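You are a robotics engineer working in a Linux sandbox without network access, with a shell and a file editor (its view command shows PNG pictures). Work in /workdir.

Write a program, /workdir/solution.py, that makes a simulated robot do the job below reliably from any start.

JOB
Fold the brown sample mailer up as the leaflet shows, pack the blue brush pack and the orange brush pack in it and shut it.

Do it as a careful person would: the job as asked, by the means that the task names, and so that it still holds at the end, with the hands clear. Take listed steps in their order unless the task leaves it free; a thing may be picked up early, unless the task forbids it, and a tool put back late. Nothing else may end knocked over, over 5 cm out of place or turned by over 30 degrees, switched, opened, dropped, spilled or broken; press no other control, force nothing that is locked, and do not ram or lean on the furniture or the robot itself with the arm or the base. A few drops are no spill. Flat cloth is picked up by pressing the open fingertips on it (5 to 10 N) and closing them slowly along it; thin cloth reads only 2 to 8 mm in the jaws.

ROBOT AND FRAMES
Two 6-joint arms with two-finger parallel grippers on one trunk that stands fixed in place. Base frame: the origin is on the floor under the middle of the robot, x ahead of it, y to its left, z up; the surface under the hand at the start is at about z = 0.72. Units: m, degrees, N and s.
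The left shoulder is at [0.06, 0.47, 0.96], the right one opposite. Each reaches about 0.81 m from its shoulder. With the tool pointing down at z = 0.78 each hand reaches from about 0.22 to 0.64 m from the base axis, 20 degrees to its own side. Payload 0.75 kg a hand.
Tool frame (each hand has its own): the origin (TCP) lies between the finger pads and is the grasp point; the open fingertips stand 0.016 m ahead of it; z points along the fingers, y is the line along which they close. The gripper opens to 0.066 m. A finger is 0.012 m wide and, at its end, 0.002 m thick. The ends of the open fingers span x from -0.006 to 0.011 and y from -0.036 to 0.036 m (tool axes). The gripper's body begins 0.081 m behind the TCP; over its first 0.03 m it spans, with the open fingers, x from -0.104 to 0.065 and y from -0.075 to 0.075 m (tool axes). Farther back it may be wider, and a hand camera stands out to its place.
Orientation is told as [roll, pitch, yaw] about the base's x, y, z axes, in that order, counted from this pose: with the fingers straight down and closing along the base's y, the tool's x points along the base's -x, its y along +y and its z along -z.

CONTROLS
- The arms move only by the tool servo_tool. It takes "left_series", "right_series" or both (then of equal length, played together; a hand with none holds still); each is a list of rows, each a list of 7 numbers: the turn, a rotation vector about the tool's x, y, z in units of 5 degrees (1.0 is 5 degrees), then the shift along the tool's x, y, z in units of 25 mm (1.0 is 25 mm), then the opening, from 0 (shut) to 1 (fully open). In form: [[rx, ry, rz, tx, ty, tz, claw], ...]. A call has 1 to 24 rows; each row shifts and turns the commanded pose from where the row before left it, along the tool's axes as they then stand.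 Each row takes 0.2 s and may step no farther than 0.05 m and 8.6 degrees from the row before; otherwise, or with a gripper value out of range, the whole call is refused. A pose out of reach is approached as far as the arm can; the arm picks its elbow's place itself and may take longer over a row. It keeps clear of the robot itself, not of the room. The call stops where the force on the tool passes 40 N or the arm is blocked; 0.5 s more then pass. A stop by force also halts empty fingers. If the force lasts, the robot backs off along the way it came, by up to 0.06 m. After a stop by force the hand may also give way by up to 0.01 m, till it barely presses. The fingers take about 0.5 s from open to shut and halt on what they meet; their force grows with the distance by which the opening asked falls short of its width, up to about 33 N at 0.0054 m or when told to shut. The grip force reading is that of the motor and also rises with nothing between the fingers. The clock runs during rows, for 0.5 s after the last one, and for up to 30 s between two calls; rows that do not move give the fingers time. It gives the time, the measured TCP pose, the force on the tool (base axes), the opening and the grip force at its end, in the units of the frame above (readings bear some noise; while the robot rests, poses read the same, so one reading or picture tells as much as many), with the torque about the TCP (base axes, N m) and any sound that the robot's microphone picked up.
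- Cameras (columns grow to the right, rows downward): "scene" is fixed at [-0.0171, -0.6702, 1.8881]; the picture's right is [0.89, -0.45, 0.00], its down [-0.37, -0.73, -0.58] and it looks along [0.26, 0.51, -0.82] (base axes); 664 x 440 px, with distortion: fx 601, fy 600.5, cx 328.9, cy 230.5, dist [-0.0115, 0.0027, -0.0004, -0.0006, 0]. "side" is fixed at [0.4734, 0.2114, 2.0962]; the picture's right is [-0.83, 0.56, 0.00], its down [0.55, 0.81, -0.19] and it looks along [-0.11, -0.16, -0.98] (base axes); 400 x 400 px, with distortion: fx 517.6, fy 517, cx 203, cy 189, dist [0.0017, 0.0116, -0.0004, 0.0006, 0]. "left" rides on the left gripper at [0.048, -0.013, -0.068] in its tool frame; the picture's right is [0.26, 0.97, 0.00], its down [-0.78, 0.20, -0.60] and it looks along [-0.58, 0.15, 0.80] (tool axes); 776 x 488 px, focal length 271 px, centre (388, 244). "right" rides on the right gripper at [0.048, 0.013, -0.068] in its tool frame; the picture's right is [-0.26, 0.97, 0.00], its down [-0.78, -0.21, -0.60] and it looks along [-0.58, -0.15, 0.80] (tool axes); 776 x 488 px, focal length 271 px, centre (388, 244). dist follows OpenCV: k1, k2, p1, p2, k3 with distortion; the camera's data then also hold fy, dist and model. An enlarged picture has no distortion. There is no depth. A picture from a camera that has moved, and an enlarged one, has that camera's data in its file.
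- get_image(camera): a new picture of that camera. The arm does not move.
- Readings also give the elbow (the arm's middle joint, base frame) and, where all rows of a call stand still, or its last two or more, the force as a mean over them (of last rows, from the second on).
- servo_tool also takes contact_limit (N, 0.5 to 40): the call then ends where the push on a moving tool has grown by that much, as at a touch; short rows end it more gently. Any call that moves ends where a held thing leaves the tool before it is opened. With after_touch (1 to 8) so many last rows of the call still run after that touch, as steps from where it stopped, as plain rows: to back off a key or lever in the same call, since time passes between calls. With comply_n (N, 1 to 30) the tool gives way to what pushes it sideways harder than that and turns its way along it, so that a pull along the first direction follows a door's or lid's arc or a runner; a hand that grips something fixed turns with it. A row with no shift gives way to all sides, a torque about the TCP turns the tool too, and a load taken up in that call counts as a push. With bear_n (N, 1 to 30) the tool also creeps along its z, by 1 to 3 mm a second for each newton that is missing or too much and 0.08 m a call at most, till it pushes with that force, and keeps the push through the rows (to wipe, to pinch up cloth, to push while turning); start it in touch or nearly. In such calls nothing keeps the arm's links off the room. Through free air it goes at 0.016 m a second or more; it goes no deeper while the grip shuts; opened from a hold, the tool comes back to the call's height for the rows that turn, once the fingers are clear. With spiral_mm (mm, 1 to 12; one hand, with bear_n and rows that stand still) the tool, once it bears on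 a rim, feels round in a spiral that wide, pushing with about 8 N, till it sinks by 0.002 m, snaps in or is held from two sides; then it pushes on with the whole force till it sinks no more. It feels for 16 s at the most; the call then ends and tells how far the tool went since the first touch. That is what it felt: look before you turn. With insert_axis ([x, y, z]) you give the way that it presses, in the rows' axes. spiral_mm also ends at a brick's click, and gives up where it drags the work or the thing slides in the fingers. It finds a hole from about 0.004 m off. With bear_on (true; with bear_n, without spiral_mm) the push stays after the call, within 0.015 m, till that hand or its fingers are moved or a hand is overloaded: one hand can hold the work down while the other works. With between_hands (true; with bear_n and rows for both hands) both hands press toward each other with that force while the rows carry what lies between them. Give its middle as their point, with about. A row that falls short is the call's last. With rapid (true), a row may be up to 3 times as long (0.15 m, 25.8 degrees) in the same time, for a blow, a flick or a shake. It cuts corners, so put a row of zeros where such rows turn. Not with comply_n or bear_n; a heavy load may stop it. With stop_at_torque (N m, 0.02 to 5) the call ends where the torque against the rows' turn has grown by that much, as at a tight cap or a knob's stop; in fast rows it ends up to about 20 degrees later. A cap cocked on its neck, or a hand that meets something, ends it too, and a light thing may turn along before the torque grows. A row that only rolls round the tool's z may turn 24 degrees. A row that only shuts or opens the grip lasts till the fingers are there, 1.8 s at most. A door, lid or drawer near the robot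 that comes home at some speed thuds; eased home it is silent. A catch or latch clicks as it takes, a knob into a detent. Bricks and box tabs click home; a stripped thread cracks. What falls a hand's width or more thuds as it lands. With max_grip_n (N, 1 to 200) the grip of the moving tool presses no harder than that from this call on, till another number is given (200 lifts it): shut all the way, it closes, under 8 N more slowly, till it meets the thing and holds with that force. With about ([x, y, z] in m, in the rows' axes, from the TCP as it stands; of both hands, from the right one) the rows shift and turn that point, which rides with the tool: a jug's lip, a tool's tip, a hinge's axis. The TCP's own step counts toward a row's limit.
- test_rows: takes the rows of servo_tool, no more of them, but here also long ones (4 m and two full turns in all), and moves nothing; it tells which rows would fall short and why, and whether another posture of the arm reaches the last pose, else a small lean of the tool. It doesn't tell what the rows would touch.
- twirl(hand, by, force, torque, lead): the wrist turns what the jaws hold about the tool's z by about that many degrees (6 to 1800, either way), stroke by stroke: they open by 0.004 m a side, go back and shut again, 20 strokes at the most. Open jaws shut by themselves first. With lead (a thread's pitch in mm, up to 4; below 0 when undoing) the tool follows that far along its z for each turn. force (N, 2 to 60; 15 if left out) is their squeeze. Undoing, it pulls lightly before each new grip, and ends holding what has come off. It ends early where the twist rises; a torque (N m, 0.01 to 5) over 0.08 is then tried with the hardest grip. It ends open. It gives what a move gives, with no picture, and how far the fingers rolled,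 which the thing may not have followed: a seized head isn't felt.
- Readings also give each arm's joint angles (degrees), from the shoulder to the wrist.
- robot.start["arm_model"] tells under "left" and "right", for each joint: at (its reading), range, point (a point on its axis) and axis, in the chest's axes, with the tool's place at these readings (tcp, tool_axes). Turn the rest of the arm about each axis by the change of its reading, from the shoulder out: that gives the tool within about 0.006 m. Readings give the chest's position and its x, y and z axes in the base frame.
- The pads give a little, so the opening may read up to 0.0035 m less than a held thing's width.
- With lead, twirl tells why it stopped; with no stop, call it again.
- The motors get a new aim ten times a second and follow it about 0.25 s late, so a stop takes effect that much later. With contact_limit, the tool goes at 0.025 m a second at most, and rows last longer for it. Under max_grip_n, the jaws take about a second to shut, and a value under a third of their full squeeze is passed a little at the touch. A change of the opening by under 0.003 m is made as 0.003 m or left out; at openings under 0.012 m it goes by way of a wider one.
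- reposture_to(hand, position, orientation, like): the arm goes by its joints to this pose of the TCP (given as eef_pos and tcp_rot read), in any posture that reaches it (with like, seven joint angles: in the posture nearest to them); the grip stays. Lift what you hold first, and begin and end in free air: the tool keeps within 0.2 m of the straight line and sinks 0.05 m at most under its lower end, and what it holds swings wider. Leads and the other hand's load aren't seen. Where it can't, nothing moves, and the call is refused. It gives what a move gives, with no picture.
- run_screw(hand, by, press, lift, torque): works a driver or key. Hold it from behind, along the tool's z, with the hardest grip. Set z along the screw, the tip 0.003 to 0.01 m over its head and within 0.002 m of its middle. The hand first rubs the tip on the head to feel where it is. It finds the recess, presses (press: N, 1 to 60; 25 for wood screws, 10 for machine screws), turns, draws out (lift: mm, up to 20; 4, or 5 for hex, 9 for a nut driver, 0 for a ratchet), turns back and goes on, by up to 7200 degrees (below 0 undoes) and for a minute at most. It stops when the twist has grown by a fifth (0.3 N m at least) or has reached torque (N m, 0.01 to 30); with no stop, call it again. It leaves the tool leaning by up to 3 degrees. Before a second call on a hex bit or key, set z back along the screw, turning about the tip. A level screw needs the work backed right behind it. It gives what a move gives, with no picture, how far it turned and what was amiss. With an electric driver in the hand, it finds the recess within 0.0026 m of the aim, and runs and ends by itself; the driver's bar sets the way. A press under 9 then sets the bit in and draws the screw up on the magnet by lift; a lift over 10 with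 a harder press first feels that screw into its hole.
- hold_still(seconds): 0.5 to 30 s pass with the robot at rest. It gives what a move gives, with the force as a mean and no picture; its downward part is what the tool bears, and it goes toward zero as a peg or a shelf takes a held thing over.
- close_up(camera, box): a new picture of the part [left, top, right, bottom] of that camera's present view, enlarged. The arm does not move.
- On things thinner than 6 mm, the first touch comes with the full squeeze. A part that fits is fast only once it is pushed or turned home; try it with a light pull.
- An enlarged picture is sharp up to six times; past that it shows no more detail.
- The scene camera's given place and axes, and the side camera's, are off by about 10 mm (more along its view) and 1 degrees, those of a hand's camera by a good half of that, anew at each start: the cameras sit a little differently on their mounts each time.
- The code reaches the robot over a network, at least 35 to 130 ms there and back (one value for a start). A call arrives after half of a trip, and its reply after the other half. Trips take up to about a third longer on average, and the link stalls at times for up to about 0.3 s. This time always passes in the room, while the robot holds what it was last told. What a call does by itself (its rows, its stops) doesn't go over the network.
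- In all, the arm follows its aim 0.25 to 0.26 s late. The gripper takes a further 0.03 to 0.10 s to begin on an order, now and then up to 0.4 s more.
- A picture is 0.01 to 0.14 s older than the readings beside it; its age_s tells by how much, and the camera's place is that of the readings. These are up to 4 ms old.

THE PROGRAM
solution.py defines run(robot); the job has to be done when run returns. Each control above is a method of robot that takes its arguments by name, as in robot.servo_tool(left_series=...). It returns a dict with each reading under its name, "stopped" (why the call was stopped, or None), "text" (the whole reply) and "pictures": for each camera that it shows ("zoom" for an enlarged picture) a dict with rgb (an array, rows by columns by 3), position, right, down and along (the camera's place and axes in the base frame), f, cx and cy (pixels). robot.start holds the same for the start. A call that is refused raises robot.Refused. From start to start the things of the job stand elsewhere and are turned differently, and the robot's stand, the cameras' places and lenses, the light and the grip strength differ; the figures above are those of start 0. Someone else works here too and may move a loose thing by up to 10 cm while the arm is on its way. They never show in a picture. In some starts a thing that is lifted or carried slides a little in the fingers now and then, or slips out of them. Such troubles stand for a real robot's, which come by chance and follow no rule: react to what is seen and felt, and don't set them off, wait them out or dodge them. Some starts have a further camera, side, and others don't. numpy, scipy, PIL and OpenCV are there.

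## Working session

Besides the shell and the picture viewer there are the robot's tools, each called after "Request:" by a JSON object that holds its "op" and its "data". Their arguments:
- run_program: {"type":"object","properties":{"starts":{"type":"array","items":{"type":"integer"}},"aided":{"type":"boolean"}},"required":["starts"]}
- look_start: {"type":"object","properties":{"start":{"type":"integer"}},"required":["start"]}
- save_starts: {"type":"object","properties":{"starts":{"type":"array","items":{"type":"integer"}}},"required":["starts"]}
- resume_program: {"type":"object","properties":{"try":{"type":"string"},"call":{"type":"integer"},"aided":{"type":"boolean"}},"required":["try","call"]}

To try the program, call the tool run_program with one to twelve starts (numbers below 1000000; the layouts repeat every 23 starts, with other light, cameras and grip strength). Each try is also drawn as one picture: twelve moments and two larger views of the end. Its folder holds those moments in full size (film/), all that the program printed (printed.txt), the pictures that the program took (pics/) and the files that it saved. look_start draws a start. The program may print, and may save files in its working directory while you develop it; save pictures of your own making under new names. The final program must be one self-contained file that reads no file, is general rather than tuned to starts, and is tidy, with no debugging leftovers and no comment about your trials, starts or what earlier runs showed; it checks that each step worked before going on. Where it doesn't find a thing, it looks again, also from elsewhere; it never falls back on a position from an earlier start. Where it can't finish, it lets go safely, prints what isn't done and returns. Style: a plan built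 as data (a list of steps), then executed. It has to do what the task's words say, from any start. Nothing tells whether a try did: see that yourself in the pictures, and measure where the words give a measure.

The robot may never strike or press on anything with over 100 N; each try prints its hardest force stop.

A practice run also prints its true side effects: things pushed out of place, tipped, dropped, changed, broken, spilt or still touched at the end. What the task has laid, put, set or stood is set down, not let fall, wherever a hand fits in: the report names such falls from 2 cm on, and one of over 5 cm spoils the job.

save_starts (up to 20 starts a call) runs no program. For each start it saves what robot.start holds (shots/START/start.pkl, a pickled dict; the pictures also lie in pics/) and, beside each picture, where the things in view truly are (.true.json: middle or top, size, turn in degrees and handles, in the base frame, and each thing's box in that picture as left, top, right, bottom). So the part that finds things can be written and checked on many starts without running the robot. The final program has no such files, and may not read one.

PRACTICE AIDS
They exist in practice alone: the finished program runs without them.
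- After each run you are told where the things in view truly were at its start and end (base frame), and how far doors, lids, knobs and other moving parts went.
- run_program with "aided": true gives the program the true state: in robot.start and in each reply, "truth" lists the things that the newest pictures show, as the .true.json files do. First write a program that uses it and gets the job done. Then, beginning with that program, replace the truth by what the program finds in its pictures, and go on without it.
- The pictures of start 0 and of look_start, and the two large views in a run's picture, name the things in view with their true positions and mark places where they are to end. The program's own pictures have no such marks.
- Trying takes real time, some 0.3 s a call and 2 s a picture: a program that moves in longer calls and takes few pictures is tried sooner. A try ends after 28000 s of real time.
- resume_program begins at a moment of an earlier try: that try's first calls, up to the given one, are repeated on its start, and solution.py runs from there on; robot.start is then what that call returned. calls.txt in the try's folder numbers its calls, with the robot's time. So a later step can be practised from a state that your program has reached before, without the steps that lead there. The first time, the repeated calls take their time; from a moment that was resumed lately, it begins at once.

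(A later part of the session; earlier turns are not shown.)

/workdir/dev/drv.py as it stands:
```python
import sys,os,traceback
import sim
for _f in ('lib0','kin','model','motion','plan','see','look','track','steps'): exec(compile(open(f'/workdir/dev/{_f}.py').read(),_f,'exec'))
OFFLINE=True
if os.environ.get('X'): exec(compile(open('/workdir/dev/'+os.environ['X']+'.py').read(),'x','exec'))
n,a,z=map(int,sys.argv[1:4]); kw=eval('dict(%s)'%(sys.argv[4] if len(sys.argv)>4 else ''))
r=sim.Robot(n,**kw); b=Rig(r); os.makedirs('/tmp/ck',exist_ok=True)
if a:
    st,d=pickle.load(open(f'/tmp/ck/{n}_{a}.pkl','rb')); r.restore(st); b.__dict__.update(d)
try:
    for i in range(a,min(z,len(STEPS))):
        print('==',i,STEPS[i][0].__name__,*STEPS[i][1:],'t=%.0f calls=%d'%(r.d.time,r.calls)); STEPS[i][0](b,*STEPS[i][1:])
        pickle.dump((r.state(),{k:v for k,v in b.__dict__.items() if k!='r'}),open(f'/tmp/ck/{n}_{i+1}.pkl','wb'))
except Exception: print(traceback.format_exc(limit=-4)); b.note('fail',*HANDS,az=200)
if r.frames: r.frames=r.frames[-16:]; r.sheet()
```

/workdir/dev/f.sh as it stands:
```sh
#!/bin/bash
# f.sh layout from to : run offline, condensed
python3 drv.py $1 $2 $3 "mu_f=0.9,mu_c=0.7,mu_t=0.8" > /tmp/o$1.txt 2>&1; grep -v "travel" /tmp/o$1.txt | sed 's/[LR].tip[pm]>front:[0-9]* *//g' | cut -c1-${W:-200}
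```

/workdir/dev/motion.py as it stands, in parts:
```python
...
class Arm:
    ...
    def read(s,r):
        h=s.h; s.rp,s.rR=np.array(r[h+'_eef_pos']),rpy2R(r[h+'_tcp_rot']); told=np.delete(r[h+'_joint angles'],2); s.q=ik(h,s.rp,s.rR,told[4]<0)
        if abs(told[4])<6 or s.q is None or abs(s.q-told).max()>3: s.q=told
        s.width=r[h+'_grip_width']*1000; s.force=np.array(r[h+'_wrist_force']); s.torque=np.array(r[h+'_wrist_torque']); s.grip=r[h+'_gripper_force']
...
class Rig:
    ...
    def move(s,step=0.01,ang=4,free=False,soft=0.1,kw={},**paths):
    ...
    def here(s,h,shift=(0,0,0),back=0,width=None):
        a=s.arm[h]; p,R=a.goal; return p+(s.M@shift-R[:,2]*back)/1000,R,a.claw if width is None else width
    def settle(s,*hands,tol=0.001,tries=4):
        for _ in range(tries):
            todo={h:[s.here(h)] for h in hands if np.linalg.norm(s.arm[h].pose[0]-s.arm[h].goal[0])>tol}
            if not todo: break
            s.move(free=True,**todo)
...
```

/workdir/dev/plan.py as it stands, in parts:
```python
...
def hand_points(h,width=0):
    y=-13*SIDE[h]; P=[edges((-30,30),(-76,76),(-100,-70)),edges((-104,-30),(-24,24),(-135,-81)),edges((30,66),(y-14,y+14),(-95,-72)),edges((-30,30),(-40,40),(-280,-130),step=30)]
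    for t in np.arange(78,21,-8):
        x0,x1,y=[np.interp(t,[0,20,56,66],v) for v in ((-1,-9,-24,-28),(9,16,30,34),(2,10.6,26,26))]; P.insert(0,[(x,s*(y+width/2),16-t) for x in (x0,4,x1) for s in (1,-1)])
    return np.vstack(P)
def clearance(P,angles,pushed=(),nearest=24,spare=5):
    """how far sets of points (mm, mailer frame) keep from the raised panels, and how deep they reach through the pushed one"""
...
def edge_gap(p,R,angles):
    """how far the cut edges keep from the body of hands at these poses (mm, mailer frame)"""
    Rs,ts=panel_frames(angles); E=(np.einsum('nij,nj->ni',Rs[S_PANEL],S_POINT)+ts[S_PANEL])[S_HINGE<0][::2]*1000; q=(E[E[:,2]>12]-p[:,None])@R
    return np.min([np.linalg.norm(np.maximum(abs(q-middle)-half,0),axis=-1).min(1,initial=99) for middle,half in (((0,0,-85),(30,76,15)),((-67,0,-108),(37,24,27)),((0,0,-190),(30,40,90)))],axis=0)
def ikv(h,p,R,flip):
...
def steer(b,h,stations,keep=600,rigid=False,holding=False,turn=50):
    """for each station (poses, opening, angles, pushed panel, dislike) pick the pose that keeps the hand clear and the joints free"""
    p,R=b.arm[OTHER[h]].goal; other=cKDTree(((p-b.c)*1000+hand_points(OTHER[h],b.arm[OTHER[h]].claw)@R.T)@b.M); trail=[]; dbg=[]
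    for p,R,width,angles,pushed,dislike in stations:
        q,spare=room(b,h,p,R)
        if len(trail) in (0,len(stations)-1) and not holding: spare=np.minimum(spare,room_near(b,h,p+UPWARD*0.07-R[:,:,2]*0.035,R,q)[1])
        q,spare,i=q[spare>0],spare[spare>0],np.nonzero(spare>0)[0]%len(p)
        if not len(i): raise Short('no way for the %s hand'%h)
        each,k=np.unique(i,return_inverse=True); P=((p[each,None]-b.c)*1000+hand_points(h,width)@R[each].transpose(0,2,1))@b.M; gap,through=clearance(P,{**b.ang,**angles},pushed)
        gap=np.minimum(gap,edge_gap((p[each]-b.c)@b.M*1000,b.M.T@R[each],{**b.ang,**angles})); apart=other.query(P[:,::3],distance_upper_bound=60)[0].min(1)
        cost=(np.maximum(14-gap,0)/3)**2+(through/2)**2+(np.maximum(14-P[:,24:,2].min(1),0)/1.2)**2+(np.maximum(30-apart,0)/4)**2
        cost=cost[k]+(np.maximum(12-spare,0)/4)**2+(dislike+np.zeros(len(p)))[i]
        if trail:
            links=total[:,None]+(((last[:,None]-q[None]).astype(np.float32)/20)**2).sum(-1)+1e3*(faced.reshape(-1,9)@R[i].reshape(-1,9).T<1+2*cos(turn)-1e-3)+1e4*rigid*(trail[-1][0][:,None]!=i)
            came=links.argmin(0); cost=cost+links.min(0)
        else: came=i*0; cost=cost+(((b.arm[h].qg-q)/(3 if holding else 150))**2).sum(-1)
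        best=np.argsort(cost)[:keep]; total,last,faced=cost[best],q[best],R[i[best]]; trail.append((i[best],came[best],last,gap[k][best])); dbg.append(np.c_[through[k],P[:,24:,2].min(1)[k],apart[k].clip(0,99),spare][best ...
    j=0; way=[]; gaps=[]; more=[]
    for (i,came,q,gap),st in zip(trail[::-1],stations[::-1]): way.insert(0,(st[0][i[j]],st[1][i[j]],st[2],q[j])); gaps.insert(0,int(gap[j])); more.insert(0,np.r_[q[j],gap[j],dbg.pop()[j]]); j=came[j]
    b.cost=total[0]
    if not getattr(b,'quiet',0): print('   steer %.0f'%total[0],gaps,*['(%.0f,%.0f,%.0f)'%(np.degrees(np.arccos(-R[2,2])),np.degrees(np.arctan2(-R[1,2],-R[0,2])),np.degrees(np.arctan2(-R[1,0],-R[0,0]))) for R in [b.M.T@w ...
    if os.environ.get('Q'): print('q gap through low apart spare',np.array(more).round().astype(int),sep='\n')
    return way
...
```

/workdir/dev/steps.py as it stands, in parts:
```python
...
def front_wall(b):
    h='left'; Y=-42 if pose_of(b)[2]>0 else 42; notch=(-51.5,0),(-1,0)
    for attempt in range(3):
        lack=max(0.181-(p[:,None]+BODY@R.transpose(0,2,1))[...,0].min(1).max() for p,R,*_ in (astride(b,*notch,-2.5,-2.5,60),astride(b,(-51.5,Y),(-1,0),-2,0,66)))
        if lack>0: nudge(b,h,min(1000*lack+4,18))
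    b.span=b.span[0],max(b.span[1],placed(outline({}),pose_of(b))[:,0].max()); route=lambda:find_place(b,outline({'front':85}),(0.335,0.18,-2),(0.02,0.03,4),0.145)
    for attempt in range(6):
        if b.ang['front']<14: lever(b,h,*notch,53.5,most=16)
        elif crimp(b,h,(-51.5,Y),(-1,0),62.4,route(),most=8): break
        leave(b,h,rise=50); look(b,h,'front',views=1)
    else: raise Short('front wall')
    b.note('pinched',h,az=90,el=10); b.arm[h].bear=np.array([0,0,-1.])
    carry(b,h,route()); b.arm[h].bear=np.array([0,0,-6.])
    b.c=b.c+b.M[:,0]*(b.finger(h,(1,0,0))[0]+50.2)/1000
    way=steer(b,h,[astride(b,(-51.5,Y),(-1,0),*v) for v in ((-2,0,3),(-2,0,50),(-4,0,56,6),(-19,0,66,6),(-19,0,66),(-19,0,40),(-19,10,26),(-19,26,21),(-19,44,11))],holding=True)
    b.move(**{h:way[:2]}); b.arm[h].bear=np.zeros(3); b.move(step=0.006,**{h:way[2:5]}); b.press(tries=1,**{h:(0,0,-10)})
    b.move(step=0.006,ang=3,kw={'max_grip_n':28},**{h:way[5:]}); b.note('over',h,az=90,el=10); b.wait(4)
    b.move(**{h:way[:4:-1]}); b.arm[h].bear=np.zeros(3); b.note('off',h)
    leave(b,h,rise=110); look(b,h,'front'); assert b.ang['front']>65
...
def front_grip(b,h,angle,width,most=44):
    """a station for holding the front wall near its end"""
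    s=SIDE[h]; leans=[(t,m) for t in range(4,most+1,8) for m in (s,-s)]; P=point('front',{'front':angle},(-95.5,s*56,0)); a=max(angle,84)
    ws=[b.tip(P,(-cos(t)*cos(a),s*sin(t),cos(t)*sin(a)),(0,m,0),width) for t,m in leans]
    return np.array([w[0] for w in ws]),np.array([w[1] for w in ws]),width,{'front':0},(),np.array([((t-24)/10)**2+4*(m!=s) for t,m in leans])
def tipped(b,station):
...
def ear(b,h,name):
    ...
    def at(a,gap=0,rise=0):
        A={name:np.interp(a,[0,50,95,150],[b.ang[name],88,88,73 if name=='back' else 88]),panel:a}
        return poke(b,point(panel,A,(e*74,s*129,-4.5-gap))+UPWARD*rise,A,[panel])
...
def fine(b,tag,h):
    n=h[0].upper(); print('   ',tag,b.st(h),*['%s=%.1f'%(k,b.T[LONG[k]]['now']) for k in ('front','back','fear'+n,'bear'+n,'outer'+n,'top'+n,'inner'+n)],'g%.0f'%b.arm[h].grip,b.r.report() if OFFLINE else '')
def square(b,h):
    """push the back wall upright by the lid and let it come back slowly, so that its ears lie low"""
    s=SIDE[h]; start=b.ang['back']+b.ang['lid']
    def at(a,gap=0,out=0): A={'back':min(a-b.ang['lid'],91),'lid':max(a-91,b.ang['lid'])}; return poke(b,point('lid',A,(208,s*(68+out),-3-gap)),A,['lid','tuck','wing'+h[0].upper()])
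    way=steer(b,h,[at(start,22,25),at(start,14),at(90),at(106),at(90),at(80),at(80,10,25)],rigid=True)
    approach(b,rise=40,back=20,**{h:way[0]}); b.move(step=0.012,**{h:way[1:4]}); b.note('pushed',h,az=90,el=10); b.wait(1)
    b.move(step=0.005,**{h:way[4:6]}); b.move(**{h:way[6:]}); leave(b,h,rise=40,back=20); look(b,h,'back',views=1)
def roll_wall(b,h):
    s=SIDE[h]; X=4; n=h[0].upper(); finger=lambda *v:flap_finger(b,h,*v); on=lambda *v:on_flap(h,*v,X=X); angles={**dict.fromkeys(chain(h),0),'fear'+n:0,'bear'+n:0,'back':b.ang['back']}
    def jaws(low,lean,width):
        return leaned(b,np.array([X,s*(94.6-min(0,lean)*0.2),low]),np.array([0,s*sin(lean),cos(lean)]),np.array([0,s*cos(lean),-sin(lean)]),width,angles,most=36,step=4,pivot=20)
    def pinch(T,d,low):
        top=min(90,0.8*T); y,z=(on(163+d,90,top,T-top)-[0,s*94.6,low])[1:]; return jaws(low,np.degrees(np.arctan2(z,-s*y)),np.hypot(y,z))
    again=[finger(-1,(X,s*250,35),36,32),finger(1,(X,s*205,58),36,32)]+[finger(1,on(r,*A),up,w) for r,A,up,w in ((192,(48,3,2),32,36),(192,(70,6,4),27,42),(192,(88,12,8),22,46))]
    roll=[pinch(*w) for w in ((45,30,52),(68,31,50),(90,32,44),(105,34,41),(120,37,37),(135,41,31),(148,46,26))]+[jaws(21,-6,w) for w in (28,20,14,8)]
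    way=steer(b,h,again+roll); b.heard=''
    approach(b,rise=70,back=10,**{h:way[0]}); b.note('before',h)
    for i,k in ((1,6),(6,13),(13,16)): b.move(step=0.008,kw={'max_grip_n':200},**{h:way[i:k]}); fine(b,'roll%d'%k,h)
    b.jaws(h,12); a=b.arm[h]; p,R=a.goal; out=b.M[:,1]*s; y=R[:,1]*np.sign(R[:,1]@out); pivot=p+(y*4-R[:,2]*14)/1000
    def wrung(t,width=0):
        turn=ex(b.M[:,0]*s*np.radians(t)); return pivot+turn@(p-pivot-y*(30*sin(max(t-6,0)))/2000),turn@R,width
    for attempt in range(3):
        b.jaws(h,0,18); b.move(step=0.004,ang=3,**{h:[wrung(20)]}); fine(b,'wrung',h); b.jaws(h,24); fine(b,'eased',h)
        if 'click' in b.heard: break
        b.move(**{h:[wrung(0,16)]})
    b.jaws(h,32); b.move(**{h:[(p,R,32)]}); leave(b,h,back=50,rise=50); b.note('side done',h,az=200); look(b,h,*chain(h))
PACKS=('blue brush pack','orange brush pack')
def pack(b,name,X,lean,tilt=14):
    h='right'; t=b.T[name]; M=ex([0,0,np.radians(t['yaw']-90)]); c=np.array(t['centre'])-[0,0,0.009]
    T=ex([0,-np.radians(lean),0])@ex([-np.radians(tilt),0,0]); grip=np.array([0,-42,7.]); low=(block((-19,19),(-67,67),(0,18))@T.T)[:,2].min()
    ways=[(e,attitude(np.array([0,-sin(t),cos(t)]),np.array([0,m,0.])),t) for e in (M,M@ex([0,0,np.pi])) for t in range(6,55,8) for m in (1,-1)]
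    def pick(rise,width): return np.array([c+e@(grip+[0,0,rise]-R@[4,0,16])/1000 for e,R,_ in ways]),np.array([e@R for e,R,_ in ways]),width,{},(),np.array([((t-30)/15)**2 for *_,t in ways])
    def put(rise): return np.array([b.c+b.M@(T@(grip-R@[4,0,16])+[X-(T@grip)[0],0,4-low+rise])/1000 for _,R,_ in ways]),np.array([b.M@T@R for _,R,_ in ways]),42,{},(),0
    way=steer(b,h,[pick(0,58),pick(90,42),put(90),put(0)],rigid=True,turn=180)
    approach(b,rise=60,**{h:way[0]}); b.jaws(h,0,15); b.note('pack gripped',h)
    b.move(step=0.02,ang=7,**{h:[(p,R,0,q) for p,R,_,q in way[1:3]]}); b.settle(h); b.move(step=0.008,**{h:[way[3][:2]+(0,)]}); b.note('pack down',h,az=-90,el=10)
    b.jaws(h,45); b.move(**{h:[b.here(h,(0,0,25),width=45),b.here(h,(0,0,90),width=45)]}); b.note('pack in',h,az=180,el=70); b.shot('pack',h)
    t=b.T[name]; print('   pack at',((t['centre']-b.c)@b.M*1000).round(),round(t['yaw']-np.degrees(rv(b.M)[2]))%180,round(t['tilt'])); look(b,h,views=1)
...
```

```bash
cd /workdir/dev; python3 - <<'E'
s=open('plan.py').read()
old=s[s.index("        each,k=np.unique(i"):s.index("        cost=(np.maximum(14-gap")]
new='''        each,k=np.unique(i,return_inverse=True); at,axes=(p[each]-b.c)@b.M*1000,b.M.T@R[each]; P=at[:,None]+hand_points(h,width)@axes.transpose(0,2,1)
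        angles={**b.ang,**angles}; gap,through=clearance(P,angles,pushed); apart=other.query(P[:,::3],distance_upper_bound=60)[0].min(1)
        for sway in angles.get('sway',(0,)): gap=np.minimum(gap,edge_gap(at,axes,{**angles,'back':angles['back']+sway}))
'''
s=s.replace(old,new).replace("(((0,0,-85),(30,76,15)),","(((0,0,-85),(30,76,15)),((48,0,-84),(18,27,12)),")
open('plan.py','w').write(s)
s=open('steps.py').read()
s=s.replace("73 if name=='back' else 88]),panel:a}","73 if name=='back' else 88]),panel:a,'sway':(-10,0,9)}")
s=s.replace("((t-24)/10)**2","((t-20)/10)**2").replace("at(90),at(106),at(90)","at(90),at(99),at(90)")
s=s.replace("""    for attempt in range(3):
        b.jaws(h,0,18); b.move(step=0.004,ang=3,**{h:[wrung(20)]}); fine(b,'wrung',h); b.jaws(h,24); fine(b,'eased',h)""","""    for t in (12,18,20):
        b.jaws(h,0,18); b.move(step=0.004,ang=3,**{h:[wrung(t)]}); fine(b,'wrung',h); b.jaws(h,a.width+6); fine(b,'eased',h)""")
s=s.replace("b.jaws(h,32); b.move(**{h:[(p,R,32)]}); leave","b.move(**{h:[(p,R,32)]}); leave")
open('steps.py','w').write(s)
E
./f.sh 12 3 19 | grep -v "^start\|^before\|^in \|roll6\|ear done\|front gripped"
```

```text
== 3 to_place3 t=183 calls=92
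   steer 9 [55, 45, 60, 60, 87] (21,106,88) (20,97,91)
carried to [0.345 0.12  0.   ] l[-53  57  44] F[-1  1  1] w3 front=88 back=77 lid=-1 |m [0 1] 0 t0 
== 4 ear right back t=197 calls=100
   steer 43 [38, 17, 17, 16, 12, 17, 13, 4, 9, 14, 10, 13, 9, 8, 21, 50] (48,-94,-151) (48,-94,-151) (48,-110,174) (32,-135,157) (48,-110,160) (48,-110,174)
ear in r[ 40 -59  26] F[-1 -3  0] w0 back=66 bearR=153 |m [0 0] 0 t0 R.tipm>bearR:3
== 5 ear right front t=218 calls=107
   steer 9 [25, 20, 16, 17, 17, 18, 15, 21, 18, 12, 11, 17, 18, 23, 27, 52] (64,-80,140) (56,-86,135) (48,-94,150) (48,-94,165) (48,-94,165) (48,-94,165)
ear in r[-29 -58  24] F[ 1 -2  0] w0 fearR=151 |m [0 0] -0 t0 R.tipm>fearR:2
== 6 swap right t=236 calls=114
   steer 5 [21, 23, 87] (21,-106,-88)
== 7 ear left back t=253 calls=124
   steer 35 [37, 19, 18, 23, 18, 16, 10, 7, 10, 14, 13, 13, 6, 10, 18, 51] (48,94,151) (48,110,171) (48,125,-170) (32,135,164) (40,126,144) (48,125,-170)
ear in l[39 58 27] F[-1  3  1] w0 back=70 bearL=154 |m [0 0] -0 t0 L.tipp>bearL:2 L.tipm>bearL:1
== 8 ear left front t=275 calls=132
   steer 9 [41, 21, 16, 26, 25, 22, 23, 21, 16, 12, 11, 16, 17, 23, 27, 52] (56,72,-156) (48,94,-131) (48,94,-165) (48,94,-165) (48,94,-165) (48,94,-165)
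ear in l[-31  58  24] F[1 2 0] w0 fearL=156 |m [ 1 -1] -0 t0 L.tipp>fearL:4
== 9 raise_wall left t=294 calls=139
   steer 3 [20, 18, 23, 42, 56, 47, 29, 67, 61, 77] (45,90,-180) (52,90,-180) (64,90,-180) (56,90,-180)
up l[  6  75 117] F[ 0  1 -1] w66 front=88 outerL=89 topL=5 innerL=3 |m [ 5 -3] -0 t0 L.tipm>innerL:1 L.finm>tabL:1 L.finm>innerL:1
raised l[  6 222 172] F[0 0 0] w66 outerL=50 topL=2 innerL=2 |m [ 4 -3] -0 t0 L.tipm>innerL:1
== 10 square left t=316 calls=149
   steer 1 [57, 35, 27, 23, 27, 28, 46] (64,80,174) (64,80,174) (64,80,174)
pushed l[ 39  68 157] F[0 1 0] w0 back=93 lid=7 |m [-1  0] 0 t0 L.tipm>wingL:0 L.tipm>lid:1
== 11 roll_wall left t=330 calls=157
   steer 14 [33, 30, 38, 45, 37, 22, 20, 25, 24, 24, 24, 18, 17, 17, 17, 17] (54,100,-174) (63,99,-173) (44,113,-169) (24,147,-175) (17,-160,178) (17,-160,178)
    roll13 l[12 82 22] F[1 2 4] w28 front=87.8 back=82.5 fearL=92.3 bearL=92.2 outerL=90.7 topL=88.6 innerL=71.2 g2 L.tipp>innerL:3 L.tipm>outerL:6
    roll16 l[11 91 22] F[1 0 0] w10 front=87.8 back=82.8 fearL=89.8 bearL=90.1 outerL=90.7 topL=69.8 innerL=111.0 g13 L.tipm>outerL:19 L.tipp>innerL:13
  ! heard: click
    wrung l[11 95 22] F[1 0 1] w19 front=88.2 back=83.2 fearL=90.0 bearL=90.1 outerL=90.9 topL=90.7 innerL=90.5 g9 L.tipp>innerL:11 L.tipm>outerL:10 L.finm>outerL:11
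    eased l[10 95 21] F[0 0 0] w25 front=87.8 back=83.2 fearL=90.0 bearL=89.8 outerL=90.6 topL=89.7 innerL=91.0 g0 L.finm>outerL:24 L.tipp>innerL:22
side done l[ -4  87 118] F[0 0 0] w32 fearL=90 bearL=90 outerL=91 topL=90 innerL=91 |m [-1  0] 0 t0 
== 12 swap left t=359 calls=170
   steer 7 [11, 9, 87] (21,106,88)
== 13 raise_wall right t=375 calls=180
   steer 3 [20, 18, 23, 35, 43, 44, 23, 51, 61, 77] (45,-90,180) (52,-90,180) (64,-90,180) (56,-90,180)
up r[  7 -76 116] F[ 0 -1  0] w66 lid=1 outerR=88 topR=6 innerR=4 |m [-1  4] 0 t0 R.tipp>innerR:8 R.finp>tabR:5 R.tipp>tabR:5
raised r[   6 -222  172] F[0 0 0] w66 outerR=49 topR=3 innerR=2 |m [-2  4] 0 t0 R.tipp>innerR:1
== 14 draw_near left t=398 calls=190
carried to [0.34 0.07 4.  ] l[-52  54  44] F[0 0 0] w3 outerR=47 |m [ 1 -2] -0 t0 
== 15 roll_wall right t=401 calls=192
   steer 18 [37, 34, 41, 42, 30, 17, 21, 23, 20, 19, 20, 17, 16, 17, 17, 13] (54,-90,-180) (63,-90,-180) (44,-113,169) (31,-156,173) (17,160,-178) (21,164,-178)
    roll13 r[ 14 -82  23] F[1 0 3] w28 front=88.4 back=83.7 fearR=89.7 bearR=89.7 outerR=90.4 topR=89.7 innerR=69.5 g1 R.tipm>innerR:3 R.tipp>outerR:8
    roll16 r[ 13 -91  24] F[1 0 1] w10 front=88.7 back=83.8 fearR=89.7 bearR=90.1 outerR=90.7 topR=72.7 innerR=108.2 g13 R.tipp>outerR:20 R.tipm>innerR:13
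  ! heard: click
    wrung r[ 12 -94  24] F[0 1 1] w18 front=88.7 back=84.2 fearR=90.0 bearR=90.1 outerR=90.8 topR=93.5 innerR=87.6 g9 R.tipp>outerR:10 R.tipm>innerR:11 R.finp>outerR:11
    eased r[ 11 -95  21] F[0 0 0] w24 front=88.5 back=84.2 fearR=89.9 bearR=89.9 outerR=90.5 topR=92.3 innerR=88.4 g0 R.finp>outerR:25 R.tipm>innerR:22
side done r[ -6 -87 117] F[0 0 0] w32 front=88 back=84 outerR=91 topR=92 innerR=88 |m [1 0] 0 t0 
== 16 free left t=430 calls=205
== 17 pack blue brush pack 20 30 t=435 calls=208
   steer 39 [29, 99, 34, 11] (14,-74,106) (30,-180,90)
pack gripped r[ 120 -346   11] F[0 0 0] w38 front=84 |m [0 0] 0 t0 R.tipp>blue:8 R.tipm>blue:8
pack down r[ 20 -39  42] F[0 0 0] w38  |m [-29 161] 17 t0 R.tipp>blue:8 R.tipm>blue:9
pack in r[ 19 -39 133] F[0 0 0] w45  |m [-29 161] 17 t0 R.tipp>blue:22 R.tipm>blue:23
   pack at [23.  1.  9.] 91 0
== 18 pack orange brush pack -11 10 t=461 calls=220
   steer 961 [-19, 70, 21, 3] (54,-92,-92) (41,-102,-82)
  ! stopped: force
Traceback (most recent call last):
  File "steps", line 221, in pack
  File "steps", line 8, in approach
    if a:
        ^
  File "motion", line 98, in move
  File "motion", line 82, in send
Short: force

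fail l[250  79 417] F[0 0 0] w30 r[ -85 -526   31] F[-5  0 23] w58  |m [0 0] 0 t0 R.mount>table:46
```

```bash
cd /workdir/dev; python3 - <<'E'
s=open('steps.py').read()
s=s.replace("def put(rise): return np.array([b.c+b.M@(T@(grip-R@[4,0,16])+[X-(T@grip)[0],0,4-low+rise])/1000","def put(X,Y,rise): return np.array([b.c+b.M@(T@(grip-R@[4,0,16])+[X-(T@grip)[0],Y,4-low+rise])/1000")
s=s.replace("[pick(0,58),pick(90,42),put(90),put(0)]","[pick(0,58),pick(60,42),put(X-25,-200,80),put(X-20,0,85),put(X-4,0,55),put(X,0,0)]")
s=s.replace("for p,R,_,q in way[1:3]]}); b.settle(h); b.move(step=0.008,**{h:[way[3][:2]+(0,)]})","for p,R,_,q in way[1:5]]}); b.move(step=0.008,**{h:[way[5][:2]+(0,)]})")
s=s.replace("b.here(h,(0,0,25),width=45),b.here(h,(0,0,90),width=45)","b.here(h,(0,0,25),width=45),b.here(h,(-15,0,90),width=45)")
open('steps.py','w').write(s)
E
./f.sh 12 17 26
```

```text
== 17 pack blue brush pack 20 30 t=435 calls=209
   steer 55 [31, 91, 99, 48, 28, 10] (6,-74,106) (31,164,86)
pack gripped r[ 120 -346   11] F[0 0 0] w38 front=84 |m [0 0] 0 t0 R.tipp>blue:8 R.tipm>blue:8
pack down r[ 19 -39  42] F[0 0 0] w38  |m [0 0] -0 t0 R.tipp>blue:8 R.tipm>blue:8
pack in r[  5 -39 132] F[0 0 0] w45  |m [0 0] -0 t0 R.tipp>blue:23 R.tipm>blue:22
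   pack at [27. -1. 12.] 88 0
== 18 pack orange brush pack -11 10 t=458 calls=219
   steer 33 [26, 86, 99, 41, 23, 9] (22,-74,-74) (13,-141,-89)
pack gripped r[  43 -368   11] F[0 0 0] w38  |m [0 0] 0 t0 R.tipp>orange:8 R.tipm>orange:8
pack down r[-10 -39  41] F[0 0 1] w38  |m [0 0] 0 t0 R.tipp>orange:8 R.tipm>orange:8
pack in r[-26 -39 130] F[0 0 0] w45  |m [0 0] 0 t0 R.tipp>orange:23 R.tipm>orange:22
   pack at [-11.   1.  21.] 90 35
== 19 hold_low left t=480 calls=229
   steer 34 [7, 7, 7, 7] (44,96,85) (44,92,88)
front gripped l[-50  50  55] F[-1  2 11] w4 front=89 topL=93 innerL=88 |m [5 3] 3 t0 L.finm>topL:12 
== 20 tuck right t=493 calls=236
   steer 37 [53, 30, 29, 27, 26, 22, 14, 4, 25, 25, 35] (74,-89,73) (77,-100,155) (92,-106,164) (83,-105,162)
flap gripped r[ 69 -60 191] F[ 0 -1  0] w3 front=90 lid=-4 tuck=2 topL=97 innerL=83 |m [-1 -1] -1 t1 L.finm>topL:18 R.tipp>tuck:16 R.tipm>tuck:16
flap folded r[ 33 -59 154] F[-1  1  1] w3 lid=3 tuck=117 wingR=-2 |m [-1 -1] -1 t0 R.tipp>tuck:16 R.tipm>tuck:17 L.finm>topL:30 R.finp>wingR:0
flap done r[  29 -119  208] F[0 0 0] w30 back=85 lid=2 tuck=69 |m [-1 -2] -2 t1 R.tipp>tuck:17 R.tipm>tuck:18 L.finm>topL:34 R.finp>wingR:0
== 21 wing right t=520 calls=246
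   steer 2 [83, 64, 65, 67, 68, 61, 48, 42, 35, 18, 41, 45, 62] (74,-89,79) (74,-91,99) (74,-90,92) (74,-89,79) (74,-89,79)
wing in r[ 61 -62 120] F[ 0 -3  0] w66 lid=3 wingR=129 |m [1 1] 0 t1 L.finm>topL:25 R.tipp>wingR:3
wing over r[ 56 -46 121] F[-1 -3  2] w21 lid=-2 wingR=154 |m [1 1] 0 t0 R.tipp>wingR:3 L.finm>topL:26 R.tipm>lid:3
wing done r[  52 -148  163] F[0 0 0] w66 lid=2 innerL=82 wingR=91 |m [1 0] 0 t1 R.tipm>lid:2 R.tipp>wingR:4 L.finm>topL:34
== 22 swap right [{'tuck': 116, 'lid': 8}, {'tuck': 85, 'lid': 8, 'wingL': 90, 'wingR': 90}] t=538 calls=254
   steer 32 [7, 7, 7, 7] (44,-96,-85) (44,-92,-88)
front gripped r[-51 -51  55] F[ 2 -1  6] w3 front=84 outerL=90 topL=92 innerL=88 bearR=89 outerR=90 |m [7 0] -0 t0 L.finm>topL:37 R.finp>topR:20 
== 23 wing left t=557 calls=265
   steer 1 [39, 39, 40, 44, 43, 43, 44, 42, 37, 20, 42, 43, 43] (74,89,102) (74,91,82) (74,90,90) (74,89,102) (74,89,102)
wing in l[ 61  61 120] F[0 3 0] w66 front=85 back=88 lid=4 wingL=132 topR=96 innerR=85 |m [2 0] -0 t0 R.finp>topR:21 L.tipp>wingL:5
wing over l[ 56  46 121] F[0 3 1] w21 back=85 lid=-0 wingL=153 |m [ 3 -1] -0 t0 L.tipp>wingL:4 R.finp>topR:19 L.tipm>lid:1
wing done l[ 53 148 162] F[0 0 0] w66 lid=2 wingL=90 |m [2 0] 1 t0 L.tipm>lid:1 L.tipp>wingL:2 R.finp>topR:23
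== 24 free right t=575 calls=273
== 25 shut left t=580 calls=276
   steer 19 [37, 21, 19, 20, 20, 21, 23, 25, 27, 21, 27, 24, 18, 16] (72,57,138) (64,63,133) (45,90,90) (38,145,78) (45,94,86)
vee l[ 49  44 156] F[0 0 1] w55 lid=3 topR=93 innerR=88 |m [0 0] 0 t0 R.finp>topR:15 L.tipm>lid:0 L.tipp>tuck:0
shut6 l[  5  45 131] F[-1  1  2] w45 back=87 lid=33 tuck=101 |m [0 0] 0 t0 L.tipm>lid:1 L.tipp>tuck:2
shut8 l[-11  44 108] F[-2  0  2] w37 back=84 lid=57 tuck=109 |m [0 0] -0 t1 L.tipp>tuck:3 L.tipm>lid:1
shut10 l[-21  44  83] F[-1  0  1] w37 lid=75 tuck=103 |m [4 0] -2 t0 L.tipm>lid:3 L.tipp>tuck:3
shut12 l[-39  45  77] F[0 1 2] w66 front=84 back=88 lid=80 tuck=94 |m [5 0] -2 t0 L.tipp>tuck:1 L.tipm>lid:2
shut14 l[-43  45  67] F[-1  2  3] w66 back=90 lid=92 tuck=87 |m [5 0] -2 t0 L.tipm>lid:3
pressed l[-43  45  66] F[-1 -1  6] w66  |m [5 0] -2 t0 L.tipm>lid:6
shut l[-43  45 126] F[0 0 0] w66 back=91 lid=91 tuck=88 |m [5 0] -2 t0 L.tipm>lid:8
later l[-50  43 126] F[0 0 0] w66  |m [0 0] -0 t0 
```

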